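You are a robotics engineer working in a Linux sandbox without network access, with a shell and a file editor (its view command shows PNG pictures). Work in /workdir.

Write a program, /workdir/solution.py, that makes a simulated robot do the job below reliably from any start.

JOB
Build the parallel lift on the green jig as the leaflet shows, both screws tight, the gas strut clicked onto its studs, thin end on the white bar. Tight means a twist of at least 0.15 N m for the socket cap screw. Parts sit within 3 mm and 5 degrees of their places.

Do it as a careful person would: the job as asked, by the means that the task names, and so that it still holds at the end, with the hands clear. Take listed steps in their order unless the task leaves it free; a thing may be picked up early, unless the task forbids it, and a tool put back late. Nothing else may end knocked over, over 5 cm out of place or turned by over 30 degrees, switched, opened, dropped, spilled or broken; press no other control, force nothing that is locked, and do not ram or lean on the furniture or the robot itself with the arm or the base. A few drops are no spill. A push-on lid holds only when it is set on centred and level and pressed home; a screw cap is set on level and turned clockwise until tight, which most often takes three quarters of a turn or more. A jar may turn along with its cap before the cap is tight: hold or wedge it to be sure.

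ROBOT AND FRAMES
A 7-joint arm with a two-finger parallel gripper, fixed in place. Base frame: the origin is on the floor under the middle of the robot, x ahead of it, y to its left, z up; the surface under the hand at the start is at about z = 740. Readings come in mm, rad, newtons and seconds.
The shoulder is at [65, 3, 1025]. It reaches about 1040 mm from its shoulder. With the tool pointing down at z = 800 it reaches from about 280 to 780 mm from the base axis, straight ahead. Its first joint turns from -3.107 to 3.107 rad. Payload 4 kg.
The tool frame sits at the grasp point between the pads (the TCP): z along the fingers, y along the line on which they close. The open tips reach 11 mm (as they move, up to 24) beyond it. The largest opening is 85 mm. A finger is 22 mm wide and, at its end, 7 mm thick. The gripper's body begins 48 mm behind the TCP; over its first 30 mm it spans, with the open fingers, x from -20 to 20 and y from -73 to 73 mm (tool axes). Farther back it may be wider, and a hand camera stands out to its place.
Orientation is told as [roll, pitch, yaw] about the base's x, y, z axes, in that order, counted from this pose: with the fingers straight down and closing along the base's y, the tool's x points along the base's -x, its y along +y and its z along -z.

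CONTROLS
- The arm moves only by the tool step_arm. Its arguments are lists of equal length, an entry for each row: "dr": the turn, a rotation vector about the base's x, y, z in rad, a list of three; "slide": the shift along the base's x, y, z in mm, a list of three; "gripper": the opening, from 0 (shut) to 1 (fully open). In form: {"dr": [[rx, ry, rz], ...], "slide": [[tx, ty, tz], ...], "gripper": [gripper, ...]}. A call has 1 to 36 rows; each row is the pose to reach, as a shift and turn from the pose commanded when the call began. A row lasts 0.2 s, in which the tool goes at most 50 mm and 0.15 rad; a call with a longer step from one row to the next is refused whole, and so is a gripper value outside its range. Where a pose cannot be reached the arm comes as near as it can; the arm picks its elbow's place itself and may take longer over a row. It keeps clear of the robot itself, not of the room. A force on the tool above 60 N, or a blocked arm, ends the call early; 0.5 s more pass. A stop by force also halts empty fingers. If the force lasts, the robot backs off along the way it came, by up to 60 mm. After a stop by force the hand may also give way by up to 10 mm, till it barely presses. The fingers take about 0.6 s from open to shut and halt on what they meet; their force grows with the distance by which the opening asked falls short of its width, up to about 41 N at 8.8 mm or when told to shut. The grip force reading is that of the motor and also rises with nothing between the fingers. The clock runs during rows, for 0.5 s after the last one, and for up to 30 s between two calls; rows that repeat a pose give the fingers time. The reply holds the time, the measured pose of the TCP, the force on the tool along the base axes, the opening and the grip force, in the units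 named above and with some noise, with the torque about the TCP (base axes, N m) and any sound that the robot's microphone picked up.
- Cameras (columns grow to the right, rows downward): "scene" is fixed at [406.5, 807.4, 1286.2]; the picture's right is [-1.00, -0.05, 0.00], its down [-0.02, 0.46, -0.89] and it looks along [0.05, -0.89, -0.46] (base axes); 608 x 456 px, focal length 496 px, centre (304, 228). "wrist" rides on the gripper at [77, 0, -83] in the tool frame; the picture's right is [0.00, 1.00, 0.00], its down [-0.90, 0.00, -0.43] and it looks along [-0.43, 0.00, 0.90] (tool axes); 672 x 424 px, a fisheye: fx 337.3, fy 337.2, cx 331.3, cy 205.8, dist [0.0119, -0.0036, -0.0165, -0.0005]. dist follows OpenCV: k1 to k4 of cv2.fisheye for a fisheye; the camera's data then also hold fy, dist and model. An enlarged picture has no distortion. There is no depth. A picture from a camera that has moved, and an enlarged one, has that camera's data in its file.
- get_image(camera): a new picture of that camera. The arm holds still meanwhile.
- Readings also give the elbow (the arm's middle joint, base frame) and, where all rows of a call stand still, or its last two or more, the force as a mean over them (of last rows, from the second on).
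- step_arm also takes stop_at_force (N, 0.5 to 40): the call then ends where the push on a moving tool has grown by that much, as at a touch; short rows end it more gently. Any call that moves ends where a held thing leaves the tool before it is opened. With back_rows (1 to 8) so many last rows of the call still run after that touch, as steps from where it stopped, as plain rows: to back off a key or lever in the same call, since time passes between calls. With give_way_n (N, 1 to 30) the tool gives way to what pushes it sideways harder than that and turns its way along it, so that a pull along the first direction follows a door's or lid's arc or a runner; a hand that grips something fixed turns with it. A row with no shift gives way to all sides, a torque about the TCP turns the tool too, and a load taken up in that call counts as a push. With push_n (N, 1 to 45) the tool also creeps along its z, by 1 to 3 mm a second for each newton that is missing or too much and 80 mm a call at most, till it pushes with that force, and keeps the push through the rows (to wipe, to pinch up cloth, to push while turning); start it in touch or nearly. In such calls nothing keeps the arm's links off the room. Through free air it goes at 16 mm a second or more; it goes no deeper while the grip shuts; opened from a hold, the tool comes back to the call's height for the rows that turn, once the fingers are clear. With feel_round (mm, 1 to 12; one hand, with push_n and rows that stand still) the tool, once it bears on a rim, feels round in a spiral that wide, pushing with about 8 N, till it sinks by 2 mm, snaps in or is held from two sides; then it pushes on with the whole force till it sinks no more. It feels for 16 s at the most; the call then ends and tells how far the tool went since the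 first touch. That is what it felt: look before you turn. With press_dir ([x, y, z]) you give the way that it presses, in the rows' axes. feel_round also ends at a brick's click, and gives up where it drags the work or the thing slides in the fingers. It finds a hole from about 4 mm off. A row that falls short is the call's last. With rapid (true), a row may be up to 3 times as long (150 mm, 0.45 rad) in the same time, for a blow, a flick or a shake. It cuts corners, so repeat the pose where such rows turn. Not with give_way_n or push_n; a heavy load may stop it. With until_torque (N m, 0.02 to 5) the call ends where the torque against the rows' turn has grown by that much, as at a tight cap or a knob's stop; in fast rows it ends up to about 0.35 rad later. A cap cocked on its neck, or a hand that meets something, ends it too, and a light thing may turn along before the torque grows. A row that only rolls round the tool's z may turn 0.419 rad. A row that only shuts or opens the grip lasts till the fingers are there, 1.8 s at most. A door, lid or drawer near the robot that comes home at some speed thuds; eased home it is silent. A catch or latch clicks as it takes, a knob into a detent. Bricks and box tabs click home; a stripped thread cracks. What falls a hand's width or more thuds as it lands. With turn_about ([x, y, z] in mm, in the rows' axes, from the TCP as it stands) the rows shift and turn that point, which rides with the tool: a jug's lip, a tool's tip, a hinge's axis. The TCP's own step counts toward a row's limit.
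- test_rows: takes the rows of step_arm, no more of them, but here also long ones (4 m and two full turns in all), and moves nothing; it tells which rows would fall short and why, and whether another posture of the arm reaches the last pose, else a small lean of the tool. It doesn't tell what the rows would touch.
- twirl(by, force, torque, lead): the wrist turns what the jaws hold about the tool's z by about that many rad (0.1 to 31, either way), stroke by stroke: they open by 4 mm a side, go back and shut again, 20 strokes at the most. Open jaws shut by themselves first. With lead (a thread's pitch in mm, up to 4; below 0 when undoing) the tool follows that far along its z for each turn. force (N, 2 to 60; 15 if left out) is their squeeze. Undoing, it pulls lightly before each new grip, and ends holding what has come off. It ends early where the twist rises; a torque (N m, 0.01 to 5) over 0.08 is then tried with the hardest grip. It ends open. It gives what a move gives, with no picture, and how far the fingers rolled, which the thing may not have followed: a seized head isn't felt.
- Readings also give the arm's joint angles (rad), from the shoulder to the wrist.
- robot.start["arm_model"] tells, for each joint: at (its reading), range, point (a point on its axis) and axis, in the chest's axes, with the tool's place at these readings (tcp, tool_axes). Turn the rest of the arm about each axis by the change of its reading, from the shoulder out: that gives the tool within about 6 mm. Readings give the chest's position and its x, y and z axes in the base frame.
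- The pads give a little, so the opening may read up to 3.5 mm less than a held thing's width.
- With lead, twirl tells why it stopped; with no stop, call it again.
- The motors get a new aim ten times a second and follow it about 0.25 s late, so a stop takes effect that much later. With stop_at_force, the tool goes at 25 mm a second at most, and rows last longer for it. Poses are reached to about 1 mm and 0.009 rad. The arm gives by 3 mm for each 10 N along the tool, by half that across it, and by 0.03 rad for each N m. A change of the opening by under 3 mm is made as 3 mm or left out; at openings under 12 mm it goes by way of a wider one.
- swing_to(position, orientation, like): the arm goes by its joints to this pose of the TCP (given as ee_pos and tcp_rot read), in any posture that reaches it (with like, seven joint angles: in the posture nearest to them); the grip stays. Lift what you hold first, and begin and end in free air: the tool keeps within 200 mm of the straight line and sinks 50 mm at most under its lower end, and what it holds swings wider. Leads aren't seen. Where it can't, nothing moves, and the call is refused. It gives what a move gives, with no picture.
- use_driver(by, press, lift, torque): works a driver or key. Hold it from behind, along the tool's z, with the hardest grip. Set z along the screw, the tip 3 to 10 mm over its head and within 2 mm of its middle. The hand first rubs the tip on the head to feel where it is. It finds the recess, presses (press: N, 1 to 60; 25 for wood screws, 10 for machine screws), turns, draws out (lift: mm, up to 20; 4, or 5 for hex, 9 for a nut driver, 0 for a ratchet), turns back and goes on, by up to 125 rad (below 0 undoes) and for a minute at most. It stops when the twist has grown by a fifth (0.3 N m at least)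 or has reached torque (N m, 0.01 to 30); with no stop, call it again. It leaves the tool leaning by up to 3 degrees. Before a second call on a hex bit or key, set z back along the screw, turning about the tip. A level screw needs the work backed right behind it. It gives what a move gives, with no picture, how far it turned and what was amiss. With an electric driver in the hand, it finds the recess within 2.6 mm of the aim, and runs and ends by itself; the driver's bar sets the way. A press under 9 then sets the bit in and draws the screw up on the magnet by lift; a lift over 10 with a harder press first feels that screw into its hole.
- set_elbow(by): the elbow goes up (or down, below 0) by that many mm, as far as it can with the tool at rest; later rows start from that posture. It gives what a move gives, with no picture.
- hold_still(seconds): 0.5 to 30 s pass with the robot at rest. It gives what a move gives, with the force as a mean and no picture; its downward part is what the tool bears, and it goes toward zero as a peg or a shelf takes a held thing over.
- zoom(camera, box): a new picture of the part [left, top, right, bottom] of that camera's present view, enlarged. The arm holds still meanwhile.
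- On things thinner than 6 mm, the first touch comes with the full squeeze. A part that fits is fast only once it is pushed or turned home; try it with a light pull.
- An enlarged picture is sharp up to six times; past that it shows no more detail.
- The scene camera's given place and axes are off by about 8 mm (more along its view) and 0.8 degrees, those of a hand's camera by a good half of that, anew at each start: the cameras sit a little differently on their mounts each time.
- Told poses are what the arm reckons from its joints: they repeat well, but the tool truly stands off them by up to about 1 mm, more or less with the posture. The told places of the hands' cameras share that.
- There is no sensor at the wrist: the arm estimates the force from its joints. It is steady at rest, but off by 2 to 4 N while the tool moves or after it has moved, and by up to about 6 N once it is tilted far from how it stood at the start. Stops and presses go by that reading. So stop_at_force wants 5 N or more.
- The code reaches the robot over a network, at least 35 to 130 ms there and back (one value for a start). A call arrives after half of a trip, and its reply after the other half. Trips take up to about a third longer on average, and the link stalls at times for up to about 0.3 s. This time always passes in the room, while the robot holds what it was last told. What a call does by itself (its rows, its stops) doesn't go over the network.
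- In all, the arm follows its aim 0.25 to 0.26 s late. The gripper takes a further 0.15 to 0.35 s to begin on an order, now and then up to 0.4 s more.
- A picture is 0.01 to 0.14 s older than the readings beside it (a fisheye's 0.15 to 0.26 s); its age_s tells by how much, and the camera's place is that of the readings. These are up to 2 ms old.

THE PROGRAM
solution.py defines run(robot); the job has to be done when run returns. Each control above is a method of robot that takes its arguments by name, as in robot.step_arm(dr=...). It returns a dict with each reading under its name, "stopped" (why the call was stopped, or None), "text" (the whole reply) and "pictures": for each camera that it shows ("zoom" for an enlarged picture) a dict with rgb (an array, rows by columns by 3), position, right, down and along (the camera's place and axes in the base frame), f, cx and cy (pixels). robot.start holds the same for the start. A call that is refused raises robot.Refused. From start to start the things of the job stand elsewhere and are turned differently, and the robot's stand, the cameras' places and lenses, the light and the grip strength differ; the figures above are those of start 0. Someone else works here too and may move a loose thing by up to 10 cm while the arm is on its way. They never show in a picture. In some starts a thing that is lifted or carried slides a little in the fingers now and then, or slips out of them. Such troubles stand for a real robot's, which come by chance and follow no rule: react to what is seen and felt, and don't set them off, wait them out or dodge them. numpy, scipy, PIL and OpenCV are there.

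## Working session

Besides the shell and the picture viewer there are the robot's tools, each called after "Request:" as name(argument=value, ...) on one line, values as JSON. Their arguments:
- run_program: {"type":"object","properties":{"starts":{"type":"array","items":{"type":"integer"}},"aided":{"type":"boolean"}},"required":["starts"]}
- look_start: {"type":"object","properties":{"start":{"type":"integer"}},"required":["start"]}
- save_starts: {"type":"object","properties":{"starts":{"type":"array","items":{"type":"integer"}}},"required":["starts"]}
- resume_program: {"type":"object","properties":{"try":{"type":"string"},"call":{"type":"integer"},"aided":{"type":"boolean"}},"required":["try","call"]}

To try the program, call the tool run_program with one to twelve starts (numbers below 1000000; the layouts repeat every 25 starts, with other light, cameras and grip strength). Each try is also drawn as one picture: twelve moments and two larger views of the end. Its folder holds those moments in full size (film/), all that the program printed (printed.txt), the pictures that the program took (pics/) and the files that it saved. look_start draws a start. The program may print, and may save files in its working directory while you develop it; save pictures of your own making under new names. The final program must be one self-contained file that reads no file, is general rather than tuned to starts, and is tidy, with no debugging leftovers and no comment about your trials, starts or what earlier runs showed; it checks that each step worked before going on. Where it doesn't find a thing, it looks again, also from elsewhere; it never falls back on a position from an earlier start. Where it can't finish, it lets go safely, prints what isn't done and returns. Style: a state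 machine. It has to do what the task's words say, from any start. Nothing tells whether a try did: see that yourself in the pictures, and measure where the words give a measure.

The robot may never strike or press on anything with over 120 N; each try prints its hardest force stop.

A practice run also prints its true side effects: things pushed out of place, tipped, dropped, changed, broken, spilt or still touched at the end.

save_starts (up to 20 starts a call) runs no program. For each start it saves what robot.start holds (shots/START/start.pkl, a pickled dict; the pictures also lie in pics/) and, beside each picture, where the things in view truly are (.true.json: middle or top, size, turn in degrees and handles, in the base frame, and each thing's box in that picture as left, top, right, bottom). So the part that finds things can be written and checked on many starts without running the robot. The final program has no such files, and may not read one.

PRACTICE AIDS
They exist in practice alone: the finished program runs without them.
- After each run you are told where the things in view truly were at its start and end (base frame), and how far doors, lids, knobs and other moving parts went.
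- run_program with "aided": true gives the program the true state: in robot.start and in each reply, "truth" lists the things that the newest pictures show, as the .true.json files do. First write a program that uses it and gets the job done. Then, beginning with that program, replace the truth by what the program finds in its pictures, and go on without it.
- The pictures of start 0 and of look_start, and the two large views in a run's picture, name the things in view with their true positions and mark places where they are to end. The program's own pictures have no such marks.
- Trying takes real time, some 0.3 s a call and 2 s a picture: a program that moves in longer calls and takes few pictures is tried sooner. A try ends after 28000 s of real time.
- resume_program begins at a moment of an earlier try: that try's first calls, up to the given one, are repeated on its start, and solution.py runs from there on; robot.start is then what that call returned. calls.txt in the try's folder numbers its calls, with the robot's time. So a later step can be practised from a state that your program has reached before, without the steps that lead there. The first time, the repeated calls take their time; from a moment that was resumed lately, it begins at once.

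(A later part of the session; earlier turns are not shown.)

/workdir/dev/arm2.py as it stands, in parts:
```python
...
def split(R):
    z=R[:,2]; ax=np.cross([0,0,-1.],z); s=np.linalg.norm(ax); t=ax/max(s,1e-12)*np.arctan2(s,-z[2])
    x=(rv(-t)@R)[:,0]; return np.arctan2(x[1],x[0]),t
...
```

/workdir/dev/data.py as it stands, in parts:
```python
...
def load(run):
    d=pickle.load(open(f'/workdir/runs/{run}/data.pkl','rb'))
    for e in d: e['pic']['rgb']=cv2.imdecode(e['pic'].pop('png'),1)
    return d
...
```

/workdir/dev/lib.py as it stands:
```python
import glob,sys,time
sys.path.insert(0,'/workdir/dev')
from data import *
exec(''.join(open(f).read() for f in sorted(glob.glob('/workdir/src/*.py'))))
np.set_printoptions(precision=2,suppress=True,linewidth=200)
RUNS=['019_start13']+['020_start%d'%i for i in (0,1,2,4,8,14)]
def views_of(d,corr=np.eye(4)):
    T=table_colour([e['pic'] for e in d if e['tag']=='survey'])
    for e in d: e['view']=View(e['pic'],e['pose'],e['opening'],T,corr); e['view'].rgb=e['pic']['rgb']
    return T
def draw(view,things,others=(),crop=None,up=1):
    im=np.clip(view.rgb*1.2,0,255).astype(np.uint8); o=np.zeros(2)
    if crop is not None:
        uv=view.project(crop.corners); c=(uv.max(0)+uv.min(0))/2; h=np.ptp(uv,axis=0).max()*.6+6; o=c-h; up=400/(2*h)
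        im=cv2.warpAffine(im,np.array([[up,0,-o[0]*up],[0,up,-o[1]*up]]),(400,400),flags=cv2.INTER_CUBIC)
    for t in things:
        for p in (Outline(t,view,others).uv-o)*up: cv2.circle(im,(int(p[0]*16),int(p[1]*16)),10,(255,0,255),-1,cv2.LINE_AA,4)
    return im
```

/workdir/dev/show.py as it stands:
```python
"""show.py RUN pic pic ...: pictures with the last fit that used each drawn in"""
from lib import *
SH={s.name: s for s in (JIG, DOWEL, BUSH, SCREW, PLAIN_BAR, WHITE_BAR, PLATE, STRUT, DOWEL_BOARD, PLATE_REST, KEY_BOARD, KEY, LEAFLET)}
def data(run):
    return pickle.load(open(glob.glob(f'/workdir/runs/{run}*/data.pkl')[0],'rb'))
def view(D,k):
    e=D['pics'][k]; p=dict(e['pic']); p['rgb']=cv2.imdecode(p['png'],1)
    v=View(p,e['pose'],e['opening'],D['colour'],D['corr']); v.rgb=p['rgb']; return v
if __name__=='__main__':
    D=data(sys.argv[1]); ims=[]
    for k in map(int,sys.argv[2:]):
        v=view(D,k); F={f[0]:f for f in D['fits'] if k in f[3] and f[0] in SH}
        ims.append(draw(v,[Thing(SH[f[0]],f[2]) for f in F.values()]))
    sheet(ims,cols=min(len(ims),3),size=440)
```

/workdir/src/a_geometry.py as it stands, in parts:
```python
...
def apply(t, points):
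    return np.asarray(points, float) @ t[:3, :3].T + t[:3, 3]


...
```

View /tmp/a.png

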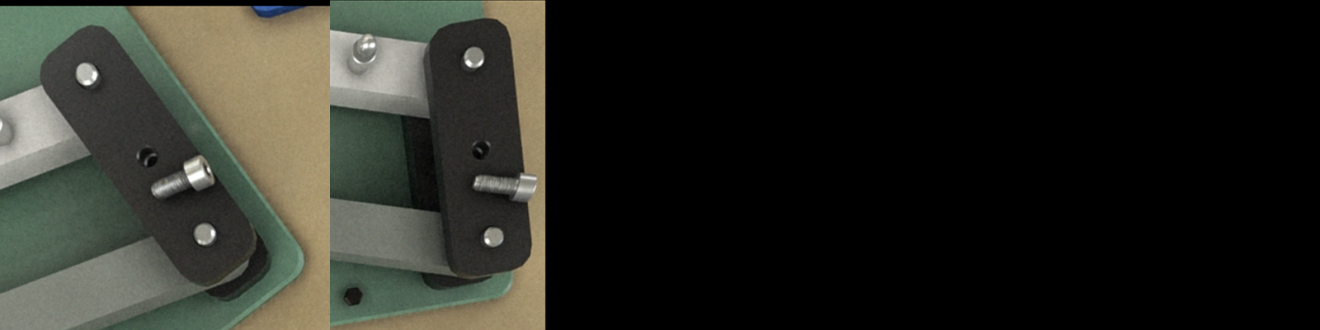

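```bash
cd /workdir; for f in runs/028*/log.txt runs/030*/log.txt; do echo -n "$(echo $f | cut -d/ -f2): "; grep "^   #" $f | grep -v "stopped\|twirl" | grep -v "j2 [-0-9.]* *$" | grep -v zoom | sed 's/.*F \[\(.*\)\] w.*j2 [-0-9.]*/\1/' | awk '{printf "%s:%s ", $4,$3}'; echo; done; cd dev; cat > t15.py <<'EOF'
from show import *
import collections,re
cases=[]
for f in sorted(glob.glob('/workdir/runs/028*/data.pkl')+glob.glob('/workdir/runs/030*/data.pkl')):
    run=f.split('/')[-2]; D=pickle.load(open(f,'rb'))
    for F in D['fits']:
        k=F[3][0]; e=D['pics'][k]
        if len(F[3])==1 and e.get('load') and e['load'][0]==F[0] and np.allclose(e['load'][1],F[1]) and (not cases or cases[-1]['id']!=(run,k)):
            c=apply(F[1],SH[F[0]].centre); t=min(e['truth'],key=lambda t:np.linalg.norm(t['centre']-c))
            cases.append(dict(id=(run,k),name=F[0],pose=F[1],e={q:e[q] for q in ('pic','pose','opening')},colour=D['colour'],corr=D['corr'],off=t['centre']-c))
pickle.dump(cases,open('inhand.pkl','wb')); print(len(cases))
for n in SH:
    o=np.array([c['off'] for c in cases if c['name']==n])
    if len(o): print(n,len(o),'truth-belief z',np.sort(o[:,2]).round(1)[[0,1,len(o)//2,-1]])
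EOF
python t15.py
```

```text
028_start1: snap:20.2 
028_start2: snap:18.8 
028_start3: snap:22.2 
028_start4: snap:23.1 
028_start5: 
028_start8: snap:22.7 
030_start10: 
030_start11: snap:24.9 
030_start12: snap:17.5 
030_start6: snap:16.9 
030_start7: snap:27.3 
030_start9: 
160
dowel 48 truth-belief z [-10.   -1.3  -0.1   1.7]
bush 40 truth-belief z [-0.6 -0.4  0.5  1.9]
screw 20 truth-belief z [-1.  -1.  -0.2  1.1]
plain bar 12 truth-belief z [-3.3 -1.  -0.1  0.6]
white bar 11 truth-belief z [-3.9 -1.4 -0.2  0.9]
plate 20 truth-belief z [-1.1 -1.   0.3  1.3]
strut 9 truth-belief z [-0.5 -0.4  1.   1.9]
```

```bash
cd /workdir && ls && wc -l src/*.py
```

```text
build.py
dev
ed.py
lg.sh
mont.py
pics
runs
shots
solution.py
src
start0
  115 src/a_geometry.py
  183 src/b_shapes.py
  247 src/c_hand.py
  396 src/d_vision.py
  353 src/e_planner.py
   40 src/f_eye.py
  527 src/g_job.py
 1861 total
```

```bash
cd /workdir && cat src/a_geometry.py src/b_shapes.py
```

```text
"""Builds the parallel lift on the green jig, as the leaflet shows it.

Lengths are in mm, angles in rad, forces in N; poses are 4 x 4 matrices in the base frame.
"""
import contextlib
import functools
import itertools
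import re

import cv2
import numpy as np
from scipy import ndimage
from scipy.optimize import least_squares
from scipy.spatial.transform import Rotation

# ---------------------------------------------------------------------------------------
# Geometry
# ---------------------------------------------------------------------------------------

EX, EY, EZ = np.eye(3)
TOOL_DOWN = np.diag([-1.0, 1.0, -1.0])


class Trouble(Exception):
    """A step did not work; it may be tried again."""


def wrap(angle):
    return (angle + np.pi) % (2 * np.pi) - np.pi


def unit(v):
    return v / np.maximum(np.linalg.norm(v, axis=-1, keepdims=True), 1e-12)


def rot(vector):
    return cv2.Rodrigues(np.asarray(vector, float))[0]


def rotvec(matrix):
    return Rotation.from_matrix(matrix).as_rotvec()


def level(angle):
    return np.array([np.cos(angle), np.sin(angle), 0.0])


def bearing(v):
    return np.arctan2(v[1], v[0])


def pose(place=(0, 0, 0), axes=None):
    result = np.eye(4)
    result[:3, 3] = place
    if axes is not None:
        result[:3, :3] = axes
    return result


def flat_pose(x, y, z, yaw=0.0):
    return pose((x, y, z), rot(EZ * yaw))


def inverse(t):
    return pose(-t[:3, :3].T @ t[:3, 3], t[:3, :3].T)


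def apply(t, points):
    return np.asarray(points, float) @ t[:3, :3].T + t[:3, 3]


def shifted(t, by):
    return pose(t[:3, 3] + by, t[:3, :3])


def raised(t, by):
    return shifted(t, EZ * by)


def tool_axes(heading, pitch=0.0, roll=0.0):
    """The camera's side faces the heading; with pitch > 0 the fingers point that way too."""
    return rot(EZ * heading) @ rot(EX * roll) @ rot(-EY * pitch) @ np.diag([1.0, -1.0, -1.0])


def heading_and_lean(axes):
    """Splits tool axes into a heading and a lean, the latter as a level rotation vector."""
    hinge = np.cross(-EZ, axes[:, 2])
    lean = unit(hinge) * np.arctan2(np.linalg.norm(hinge), -axes[2, 2])
    return bearing(rot(-lean) @ axes[:, 0]), lean


def rounded_box(length, width, radius, spacing=1.0):
    """The outline of a box with round corners, anticlockwise, in even steps."""
    corners = []
    for k, (sx, sy) in enumerate(((1, 1), (-1, 1), (-1, -1), (1, -1))):
        arc = (k + np.linspace(0, 1, 13)) * np.pi / 2
        corners.append(np.c_[sx * (length / 2 - radius) + radius * np.cos(arc),
                             sy * (width / 2 - radius) + radius * np.sin(arc)])
    loop = np.vstack(corners + [corners[0][:1]])
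    run = np.r_[0, np.cumsum(np.linalg.norm(np.diff(loop, axis=0), axis=1) + 1e-9)]
    at = np.linspace(0, run[-1], max(12, int(run[-1] / spacing)), endpoint=False)
    return np.c_[np.interp(at, run, loop[:, 0]), np.interp(at, run, loop[:, 1])]


def box_corners(xs, ys, zs):
    return np.array(list(itertools.product(xs, ys, zs)), float)


def segment(start, end, spacing):
    return np.linspace(start, end, int(np.linalg.norm(np.subtract(end, start)) / spacing) + 2)


def angle_between(a, b):
    """The angle by which two poses are turned against each other."""
    return np.arccos(np.clip((np.trace(a[:3, :3].T @ b[:3, :3]) - 1) / 2, -1, 1))


# ---------------------------------------------------------------------------------------
# Shapes: one description serves for seeing things and for keeping clear of them
# ---------------------------------------------------------------------------------------

class Block:
    """A prism with round corners along the z of its frame."""

    def __init__(self, colour, length, width, low, high, radius=0.5, frame=np.eye(4)):
        self.colour, self.radius = colour, radius
        self.frame = frame @ pose((0, 0, (low + high) / 2))
        self.half = np.array([length, width, high - low]) / 2
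        self.spacing = np.clip(max(length, width, high - low) / 60, 0.7, 8.0)
        self.rim = np.pad(rounded_box(length, width, radius, self.spacing), ((0, 0), (0, 1)))
        ends = EZ * self.half[2]
        self.corners = apply(self.frame, np.vstack([self.rim + ends, self.rim - ends]))
        self.shell = apply(self.frame, np.vstack([self.rim[::3] + z for z in segment(-ends, ends, 12)]))
        self.to_local = inverse(self.frame)

    def distance(self, points):
        """Signed distance of points, given in the shape's frame, from the surface."""
        q = np.abs(apply(self.to_local, points)) - self.half
        x, y = q[..., 0] + self.radius, q[..., 1] + self.radius
        side = (np.hypot(np.maximum(x, 0), np.maximum(y, 0))
                + np.minimum(np.maximum(x, y), 0) - self.radius)
        return (np.hypot(np.maximum(side, 0), np.maximum(q[..., 2], 0))
                + np.minimum(np.maximum(side, q[..., 2]), 0))

    def silhouette(self, eye):
        """Points of the outline as seen from the eye, each with the outline's direction."""
        eye = apply(self.to_local, eye)
        along = unit(np.roll(self.rim, -1, 0) - np.roll(self.rim, 1, 0))
        facing = np.sum(np.cross(along, EZ) * (eye - self.rim), axis=1) > 0
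        points, tangents = [], []
        for end in (1, -1):
            end_seen = end * eye[2] > self.half[2]
            edge = facing != end_seen
            points.append(self.rim[edge] + EZ * end * self.half[2])
            tangents.append(along[edge] * (end if end_seen else -end))
        heights = np.arange(self.spacing / 2 - self.half[2], self.half[2], self.spacing)
        for k in np.flatnonzero(facing != np.roll(facing, -1)):
            points.append((self.rim[k] + self.rim[(k + 1) % len(facing)]) / 2
                          + np.outer(heights, EZ))
            tangents.append(np.tile(EZ if facing[k] else -EZ, (len(heights), 1)))
        return apply(self.frame, np.vstack(points)), np.vstack(tangents) @ self.frame[:3, :3].T


def peg(colour, diameter, low, high, x=0.0, y=0.0):
    return Block(colour, diameter, diameter, low, high, diameter / 2, pose((x, y, 0)))


def rod(colour, diameter, start, end, z):
    return Block(colour, diameter, diameter, start, end, diameter / 2,
                 pose((0, 0, z), rot(EY * np.pi / 2)))


class Ring:
    """A circle on a face that looks along the shape's z; the rim of a hole, unless solid."""

    def __init__(self, x, y, z, radius, solid=False):
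        self.centre, self.solid = np.array([x, y, z], float), solid
        angles = np.linspace(0, 2 * np.pi, 40, endpoint=False)
        outward = np.c_[np.cos(angles), np.sin(angles), np.zeros(40)]
        self.points, self.tangents = self.centre + radius * outward, np.cross(EZ, outward)


class Shape:
    """A kind of thing, with the poses in which it can rest on a level surface.

    Its yaw has to be sought only within plus or minus spin.
    """

    def __init__(self, name, blocks, rings=(), rests=(np.eye(4),), spin=np.pi, round_about_z=False):
        self.name, self.blocks, self.rings, self.rests = name, blocks, rings, rests
        self.spin, self.round_about_z = spin, round_about_z
        self.corners = np.vstack([b.corners for b in blocks] + [r.points for r in rings])
        self.centre = (self.corners.min(axis=0) + self.corners.max(axis=0)) / 2
        self.half = np.ptp(self.corners, axis=0) / 2
        self.radius = np.linalg.norm(self.corners - self.centre, axis=1).max()

    def yaws(self, rest):
        if self.round_about_z and abs(rest[2, 2]) > 0.9:
            return np.zeros(1)
        count = int(min(2 * self.radius, 100) * self.spin / np.pi)
        return np.linspace(-self.spin, self.spin, count, endpoint=False)


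class Thing:
    """A shape at a pose."""

    def __init__(self, shape, at, score=1.0):
        self.shape, self.pose, self.score = shape, at, score
        self.sharpness = self.weakest = self.share = 0.0

    @property
    def confirmed(self):
        """Whether the fit that gave this pose was good in all its pieces."""
        return (self.sharpness > (0.12 if self.shape is SCREW else 0.22)
                and (self.score + self.sharpness > 0.5 or self.sharpness > 0.37))

    @property
    def rest_height(self):
        return self.pose[2, 3] - self.shape.rests[0 if self.upright else -1][2, 3]

    @property
    def centre(self):
        return apply(self.pose, self.shape.centre)

    @property
    def corners(self):
        return apply(self.pose, self.shape.corners)

    @property
    def shell(self):
        return apply(self.pose, np.vstack([block.shell for block in self.shape.blocks]))

    @property
    def upright(self):
        return self.pose[2, 2] > 0.9

    def distance(self, points):
        local = apply(inverse(self.pose), points)
        return np.min([block.distance(local) for block in self.shape.blocks], axis=0)

    def gap(self, points, radii, most):
        """The least gap between the thing and some balls, if it is under most."""
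        outside = np.abs(apply(inverse(self.pose), points) - self.shape.centre) - self.shape.half
        near = outside.max(axis=1) - radii < most
        return min(most, (self.distance(points[near]) - radii[near]).min()) if near.any() else most


def lying(radius, height, droop):
    """A round part on its side: it rests on its rim at a height, and its foot points along x."""
    axes = rot(-EY * (np.pi / 2 - droop))
    return pose(EZ * radius * np.cos(droop) - axes @ (EZ * height), axes)


TABLE_HEIGHT = 740.0
JIG_TOP, LINK_TOP, POST_TOP, BALL_TOP = 8.0, 20.0, 45.5, 59.2
LINKS = np.array([[38.0, 124.3], [-38.0, -124.3]])
HOLE_OFFSET = np.array([45.0, 0.0])
DOWEL_HOLES = np.array([link + side * HOLE_OFFSET for link in LINKS for side in (1, -1)])
BALL_POST = np.array([23.5, 82.0])
BAR_HOLE, BAR_STUD, STRUT_SOCKET = 130.0, 76.3, 77.0

JIG = Shape("jig", [Block("green", 222, 317, 0, JIG_TOP, 10)]
            + [Block("black", 128, 42, JIG_TOP, LINK_TOP, 14, pose((*at, 0))) for at in LINKS]
            + [Block("black", 22, 46, JIG_TOP, 14, 5, pose((*(BALL_POST + [0, 10]), 0))),
               peg(None, 13, 14, 47, *BALL_POST), peg(None, 10, 47, BALL_TOP, *BALL_POST)]
            + [peg(None, 18.2, LINK_TOP, POST_TOP, *at) for at in LINKS]
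            + [peg("black", 12, JIG_TOP, 12, *(side * np.array(at)))
               for at in ((96.5, 59.3), (96.5, -144.3)) for side in (1, -1)],
            [Ring(*at, LINK_TOP - 1.4, 5.1) for at in DOWEL_HOLES]
            + [Ring(*at, POST_TOP - 0.7, 4.0) for at in LINKS])
DOWEL = Shape("dowel", [peg("steel", 10, 1, 49)],
              [Ring(0, 0, 50, 3.9, solid=True), Ring(0, 0, 49, 5, solid=True)],
              (np.eye(4), lying(5, 25, 0)), round_about_z=True)
BUSH = Shape("bush", [peg("brass", 16, 0, 20), peg("brass", 22.8, 20, 25)],
             [Ring(0, 0, 24.7, 5.2)], (np.eye(4), lying(11.4, 20, 0.168)), round_about_z=True)
SCREW = Shape("screw", [peg("steel", 7.6, 0.5, 20), peg("steel", 12.9, 20, 27.7)], (),
              (lying(6.5, 20, 0.15),), round_about_z=True)
BAR_RINGS = [Ring(side * BAR_HOLE, 0, 19.5, 8.2) for side in (1, -1)]
PLAIN_BAR = Shape("plain bar", [Block("grey", 288, 28, 0, 20, 14)], BAR_RINGS, spin=np.pi / 2)
WHITE_BAR = Shape("white bar", [Block("white", 288, 28, 0, 20, 14),
                                peg(None, 10, 20, 39.2, BAR_STUD)], BAR_RINGS)
PLATE = Shape("plate", [Block("black", 128, 42, 0, 8, 14)],
              [Ring(45, 0, 7.7, 5.2), Ring(-45, 0, 7.7, 5.2), Ring(0, 0, 7.7, 4.4)],
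              spin=np.pi / 2)
STRUT = Shape("strut", [peg("black", 17.6, 0.5, 15.3, side * STRUT_SOCKET) for side in (1, -1)]
              + [rod("steel", 16, -68, 12.5, 8.5), rod("steel", 5.5, 12.5, 68, 8.5)])
DOWEL_BOARD = Shape("dowel board", [Block("blue", 200, 110, 0, 14, 9)], spin=np.pi / 2)
PLATE_REST = Shape("plate rest", [Block("blue", 190, 100, 0, 4, 9)]
                   + [Block(None, 8, 96, 4, 16, 1, pose((x, 0, 0))) for x in (30, -30)],
                   spin=np.pi / 2)
KEY_BOARD = Shape("key board", [Block("blue", 200, 70, 0, 24, 9)], spin=np.pi / 2)
KEY = Shape("key", [Block("orange", 90, 16, 90, 106, 6), peg(None, 7, 4, 90)], spin=np.pi / 2)
OBSTACLE = Shape("obstacle", [peg(None, 70, 0, 40)])
LEAFLET_SLOPE = pose(axes=rot(-EY * 1.10)) @ pose((148.5, 0, 0))
LEAFLET = Shape("leaflet", [Block("white", 297, 420, -2, 0, frame=LEAFLET_SLOPE),
                            Block("bulk", 290, 414, -25, -2, frame=LEAFLET_SLOPE),
                            Block("bulk", 170, 420, 0, 2, frame=pose((108, 0, 0)))],
                spin=0.8)
```

```bash
cd /workdir && cat src/c_hand.py src/f_eye.py
```

```text
# ---------------------------------------------------------------------------------------
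# The arm and its hand
# ---------------------------------------------------------------------------------------

UPPER_ARM, FOREARM, WRIST_TO_TCP = 420.8, 314.3, 309.5
JOINT_GIVE = np.array([0.5e-6] * 4 + [2e-6] * 3)
FULL_OPENING = 85.0
SETTLING_ROWS = 4
HARDEST_PUSH = 53
CAMERA_MOUNT = pose((77, 0, -83), np.array([[0, -0.903, -0.43], [1, 0, 0], [0, -0.43, 0.903]]))


def tip_reach(opening):
    """How far the finger tips stand beyond the TCP."""
    return float(np.interp(opening, [0, 10, 20, 30, 40, 50, 60, 85],
                           [24.1, 24.4, 24.2, 23.7, 22.7, 21.1, 18.9, 11.1]))


def finger_parts(opening):
    """The corners of convex pieces that make up the fingers, in the tool's frame."""
    tip, inner = tip_reach(opening), opening / 2
    knuckle = np.interp(opening, [0, 85], [62, 69]), np.interp(opening, [0, 85], [-63, -84])
    pieces = (([(inner, tip), (inner + 7.5, tip), (inner + 14.5, tip - 37), (inner, tip - 38)], 11),
              ([(inner + 2, tip - 38), (inner + 15, tip - 37), (inner + 32, tip - 47), knuckle,
                (30, -85)], 13.5),
              ([(inner + 1, tip - 41), (inner + 14, tip - 41), (20, -80), (7, -80)], 20))
    return [np.array([(x, side * y, z) for y, z in outline for x in (-half, half)])
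            for outline, half in pieces for side in (1, -1)]


@functools.lru_cache(maxsize=None)
def gripper_balls(opening):
    """Centres and radii of balls that cover the fingers, the hand, its camera and the wrist."""
    skin = []
    for part, spacing in zip(finger_parts(opening), (4, 4, 8, 8, 9, 9)):
        front, back = part[::2], part[1::2]
        rim = np.vstack([segment(a, b, spacing)[:-1] for a, b in zip(front, np.roll(front, 1, 0))])
        skin += [rim + shift for shift in segment(np.zeros(3), back[0] - front[0], spacing)]
    bulk = ([(x, y, -64, 17) for x in (-6, 6) for y in (-18, 0, 18)]
            + [(0, 0, -z, 46) for z in (108, 135)] + [(0, 0, -z, 54) for z in range(170, 380, 35)]
            + [(x, y, z, 19) for x in (70, 94) for y in (-9, 9) for z in (-88, -110)]
            + [(-48, 0, z, 19) for z in (-90, -115)] + [(55, y, -160, 36) for y in (-22, 22)])
    balls = np.vstack([np.pad(np.vstack(skin), ((0, 0), (0, 1))), bulk])
    return balls[:, :3], balls[:, 3]


def fisheye_pixels(camera, lens, points):
    """Where points lie in the wrist camera's whole picture."""
    p = apply(inverse(camera), points)
    off_axis = np.arctan2(np.linalg.norm(p[:, :2], axis=1), p[:, 2])
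    return [lens["cx"], lens["cy"]] + lens["f"] * off_axis[:, None] * unit(p[:, :2])


class Hand:
    """Moves the tool and keeps its latest readings."""

    def __init__(self, robot):
        self.robot = robot
        self.model = robot.start["arm_model"]
        self.chest = np.array(robot.start["chest position"], float)
        first_joint = self.model["point"][0]
        self.shoulder = self.chest + [first_joint[0], first_joint[1], 0.0]
        self.asked_opening = FULL_OPENING
        self.sounds = []
        self.pressed_to = None
        self.note(robot.start)

    def note(self, reply):
        self.reply = reply
        axes = Rotation.from_euler("xyz", reply["tcp_rot"]).as_matrix() @ TOOL_DOWN
        self.pose = pose(reply["ee_pos"], axes)
        self.force = np.array(reply["wrist_force"], float)
        self.joints = np.array(reply["joint angles"], float)
        self.opening = reply["width"]
        if reply.get("heard"):
            self.sounds.append(str(reply["heard"]))
        return reply

    @property
    def place(self):
        return self.pose[:3, 3]

    def azimuth(self, place):
        return bearing(place - self.shoulder)

    def round_shoulder(self, radius, azimuth, height):
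        return self.shoulder * [1, 1, 0] + radius * level(azimuth) + EZ * height

    def posture(self, tool):
        """Joint angles for a pose with the elbow upright, and the reach that is left."""
        d = tool[:3, 3] - WRIST_TO_TCP * tool[:3, 2] - self.shoulder
        span = np.linalg.norm(d)
        cosine = (span ** 2 - UPPER_ARM ** 2 - FOREARM ** 2) / (2 * UPPER_ARM * FOREARM)
        elbow = np.arccos(np.clip(cosine, -1, 1))
        lift = np.arctan2(np.hypot(d[0], d[1]), d[2]) - np.arctan2(
            FOREARM * np.sin(elbow), UPPER_ARM + FOREARM * np.cos(elbow))
        m = (rot(EZ * bearing(d)) @ rot(EY * (lift + elbow))).T @ tool[:3, :3] * [-1, -1, 1]
        wrist = [-np.arctan2(m[1, 2], m[0, 2]), np.arccos(np.clip(m[2, 2], -1, 1)),
                 -np.arctan2(m[2, 1], -m[2, 0])]
        if abs(wrist[0]) > 2.0:
            wrist = [wrap(wrist[0] + np.pi), -wrist[1], wrap(wrist[2] + np.pi)]
        return np.array([bearing(d), lift, 0.0, elbow, *wrist]), UPPER_ARM + FOREARM - span

    def strain(self, tool):
        """How awkward a pose is for the arm: 0 at ease, infinite out of reach."""
        q, spare = self.posture(tool)
        if spare < 2.5 or q[3] > 2.48 or abs(q[5]) > 1.95 or abs(q[6]) > 2.85 or q[1] < -0.1:
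            return np.inf
        return (max(0, 1 - spare / 35) ** 2 * 2 + max(0, 0.45 - q[5]) * 2
                + max(0, abs(q[6]) - 2.2) * 1.5 + max(0, q[3] - 2.15) * 4
                + max(0, 0.1 - q[1]) * 5 + 0.12 * abs(q[6]))

    def balls(self, tool, opening):
        """Balls that cover the hand and the forearm at a pose."""
        centres, radii = gripper_balls(round(opening))
        q = self.posture(tool)[0]
        elbow = self.shoulder + UPPER_ARM * (level(q[0]) * np.sin(q[1]) + EZ * np.cos(q[1]))
        forearm = np.linspace(apply(tool, -EZ * WRIST_TO_TCP), elbow, 8)
        return np.vstack([apply(tool, centres), forearm]), np.r_[radii, [60] * 8]

    def compliance(self):
        """How far the TCP gives for each newton on it, as a 3 x 3 matrix."""
        moved, points, axes = np.eye(4), [], []
        for at, point, axis, angle in zip(self.model["at"], self.model["point"],
                                          self.model["axis"], self.joints):
            points.append(apply(moved, point))
            axes.append(moved[:3, :3] @ axis)
            turn = rot(np.array(axis) * (angle - at))
            moved = moved @ pose(point - turn @ point, turn)
        jacobian = np.cross(axes, apply(moved, self.model["tcp"]) - np.array(points)).T
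        along = self.pose[:3, 2]
        return jacobian * JOINT_GIVE @ jacobian.T + 0.15 * (np.eye(3) + np.outer(along, along))

    def rows(self, slides, turns=None, **options):
        turns = np.zeros((len(slides), 3)) if turns is None else turns
        return self.note(self.robot.step_arm(
            dr=np.asarray(turns, float).tolist(), slide=np.asarray(slides, float).tolist(),
            gripper=[float(self.asked_opening / FULL_OPENING)] * len(slides), **options))

    def polar(self, tool):
        """A pose as radius, azimuth, height, twist and lean, the last two from the arm's plane."""
        azimuth = self.azimuth(tool[:3, 3])
        heading, lean = heading_and_lean(rot(-EZ * azimuth) @ tool[:3, :3])
        wrist = self.joints[6] if tool is self.pose else self.posture(tool)[0][6]
        return np.array([np.linalg.norm((tool[:3, 3] - self.shoulder)[:2]), azimuth, tool[2, 3],
                         wrist + wrap(heading - wrist), lean[0], lean[1]])

    def way(self, start, end, stride=45.0):
        """Poses from start to end round the shoulder, a row's step apart."""
        first = self.polar(start)
        change = self.polar(end) - first
        length = np.linalg.norm(change[:3] * [1, first[0] + max(change[0], 0), 1])
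        turn = abs(change[1] + change[3]) + np.linalg.norm(change[4:]) + abs(change[1]) / 2
        count = int(max(length / stride, turn / 0.135)) + 1
        poses = []
        for radius, azimuth, height, twist, *lean in first + np.outer(np.arange(1, count + 1) / count, change):
            poses.append(pose(self.round_shoulder(radius, azimuth, height),
                              rot(EZ * azimuth) @ rot([*lean, 0]) @ tool_axes(twist)))
        return poses

    def route(self, *stations, stride=45.0):
        return [step for start, end in zip((self.pose,) + stations, stations)
                for step in self.way(start, end, stride)]

    def follow(self, poses, **options):
        """Runs through poses; tells whether it did so without a stop."""
        for first in range(0, len(poses), 36 - SETTLING_ROWS):
            chunk = poses[first:first + 36 - SETTLING_ROWS]
            chunk = chunk + chunk[-1:] * SETTLING_ROWS
            turns = [rotvec(t[:3, :3] @ self.pose[:3, :3].T) for t in chunk]
            if self.rows([t[:3, 3] - self.place for t in chunk], turns, **options)["stopped"]:
                return False
            if not self.is_at(chunk[-1], 6.0):
                return False
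        return True

    def is_at(self, tool, within):
        return (np.linalg.norm(tool[:3, 3] - self.place) < within
                and angle_between(tool, self.pose) < within / 100)

    def go(self, *stations, stride=45.0):
        """Moves through free air by way of the given poses."""
        if not self.follow(self.route(*stations, stride=stride)):
            raise Trouble("the arm did not get where it was sent (%s)" % self.reply["stopped"])

    def feel(self, tool, force=8.0):
        """Moves slowly to a pose; tells whether it got there without touching anything."""
        return self.follow(self.way(self.pose, tool, 4.0), stop_at_force=force)

    def settle(self, tool, within=0.45, tries=4):
        """Works off the small error that is left after a move."""
        for _ in range(tries):
            error = tool[:3, 3] - self.place
            turn = rotvec(tool[:3, :3] @ self.pose[:3, :3].T)
            if max(np.hypot(*error[:2]), abs(error[2]) / 2, 70 * np.linalg.norm(turn)) < within:
                break
            self.rows([0.75 * error] * SETTLING_ROWS, [0.75 * turn] * SETTLING_ROWS)

    def lift(self, by):
        count = int(abs(by) / 20) + 1
        self.rows([EZ * by * (k + 1) / count for k in range(count)])

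    def grip(self, opening):
        self.asked_opening = opening
        self.rows(np.zeros((2, 3)))

    def raise_elbow(self):
        if abs(self.joints[2]) > 0.3:
            self.note(self.robot.set_elbow(by=200))

    def swing(self, tool):
        """Goes by the joints to a pose, into the posture with the elbow upright."""
        angles = Rotation.from_matrix(tool[:3, :3] @ TOOL_DOWN).as_euler("xyz")
        self.note(self.robot.swing_to(position=tool[:3, 3].tolist(), orientation=angles.tolist(),
                                      like=self.posture(tool)[0].tolist()))

    def press(self, xy, floor, limit, step=2.5, until=None, steady=False):
        """Pushes straight down over xy till the TCP is at the floor or the force at its limit.

        The arm's give would take the tool aside, so the aim is set off against it; a steady
        push also steers back to the spot of the first touch. The push is taken off again.
        """
        give = self.compliance()[:, 2]
        rest, aim, spot, steer = self.force[2], self.place.copy(), None, np.zeros(2)
        for _ in range(60):
            sag = max(0.0, self.place[2] - aim[2])
            sag += step / 2 if sag > 1.5 else 0.0
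            drop = min(step, max(0.8, self.place[2] - floor + 0.4))
            new = np.r_[xy + steer - give[:2] / give[2] * sag, aim[2] - drop]
            stopped = self.rows([new - aim])["stopped"]
            aim = self.place.copy() if stopped else new
            force = self.force[2] - rest
            if (stopped or force > limit or self.force[2] > HARDEST_PUSH or self.place[2] < floor
                    or (until and until(force))):
                break
            if steady and force > 8:
                spot = self.place[:2] if spot is None else spot
                drift = self.place[:2] - spot
                steer = np.clip(steer - (drift - np.clip(drift, -0.3, 0.3)), -4, 4)
        self.pressed_to = self.place[2]
        self.rows([np.r_[xy, self.place[2]] - aim])

    def feel_round(self, push):
        """Seeks the hole under the held part, and pushes it in."""
        self.rows(np.zeros((2, 3)), push_n=push, feel_round=4, press_dir=[0, 0, -1])
        self.pressed_to = self.place[2]
        self.rows([EZ * push / 2])


# ---------------------------------------------------------------------------------------
# The camera on the hand
# ---------------------------------------------------------------------------------------

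SURVEY_BOX = (166, 5, 496, 335)


class Eye:
    """Takes enlarged pictures with the wrist camera."""

    def __init__(self, robot, hand):
        self.robot, self.hand = robot, hand
        self.lens = robot.start["pictures"]["wrist"]
        self.correction = np.eye(4)
        self.table_colour = None

    def overlook(self, radius, azimuth, height, pitch):
        """The tool's pose that puts the camera at a place round the shoulder."""
        axes = tool_axes(azimuth, pitch)
        return pose(self.hand.round_shoulder(radius, azimuth, height) - axes @ CAMERA_MOUNT[:3, 3],
                    axes)

    def shoot(self, box):
        reply = self.robot.zoom(camera="wrist", box=[int(edge) for edge in box])
        return reply["pictures"]["zoom"], self.hand.pose, self.hand.opening

    def develop(self, shot):
        return View(*shot, self.table_colour, self.correction)

    def view(self, points, margin):
        """A view of the points and of a margin round them, from where the hand is."""
        camera = self.hand.pose @ CAMERA_MOUNT @ self.correction
        pixels = fisheye_pixels(camera, self.lens, points)
        border = margin * self.lens["f"] / np.linalg.norm(points.mean(axis=0) - camera[:3, 3])
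        size = np.array(self.lens["rgb"].shape[1::-1])
        half = np.clip(np.ptp(pixels, axis=0).max() / 2 + border, 50, size[1] / 2 - 1)
        middle = np.clip((pixels.min(axis=0) + pixels.max(axis=0)) / 2, half, size - half)
        return self.develop(self.shoot([*(middle - half), *(middle + half)]))
```

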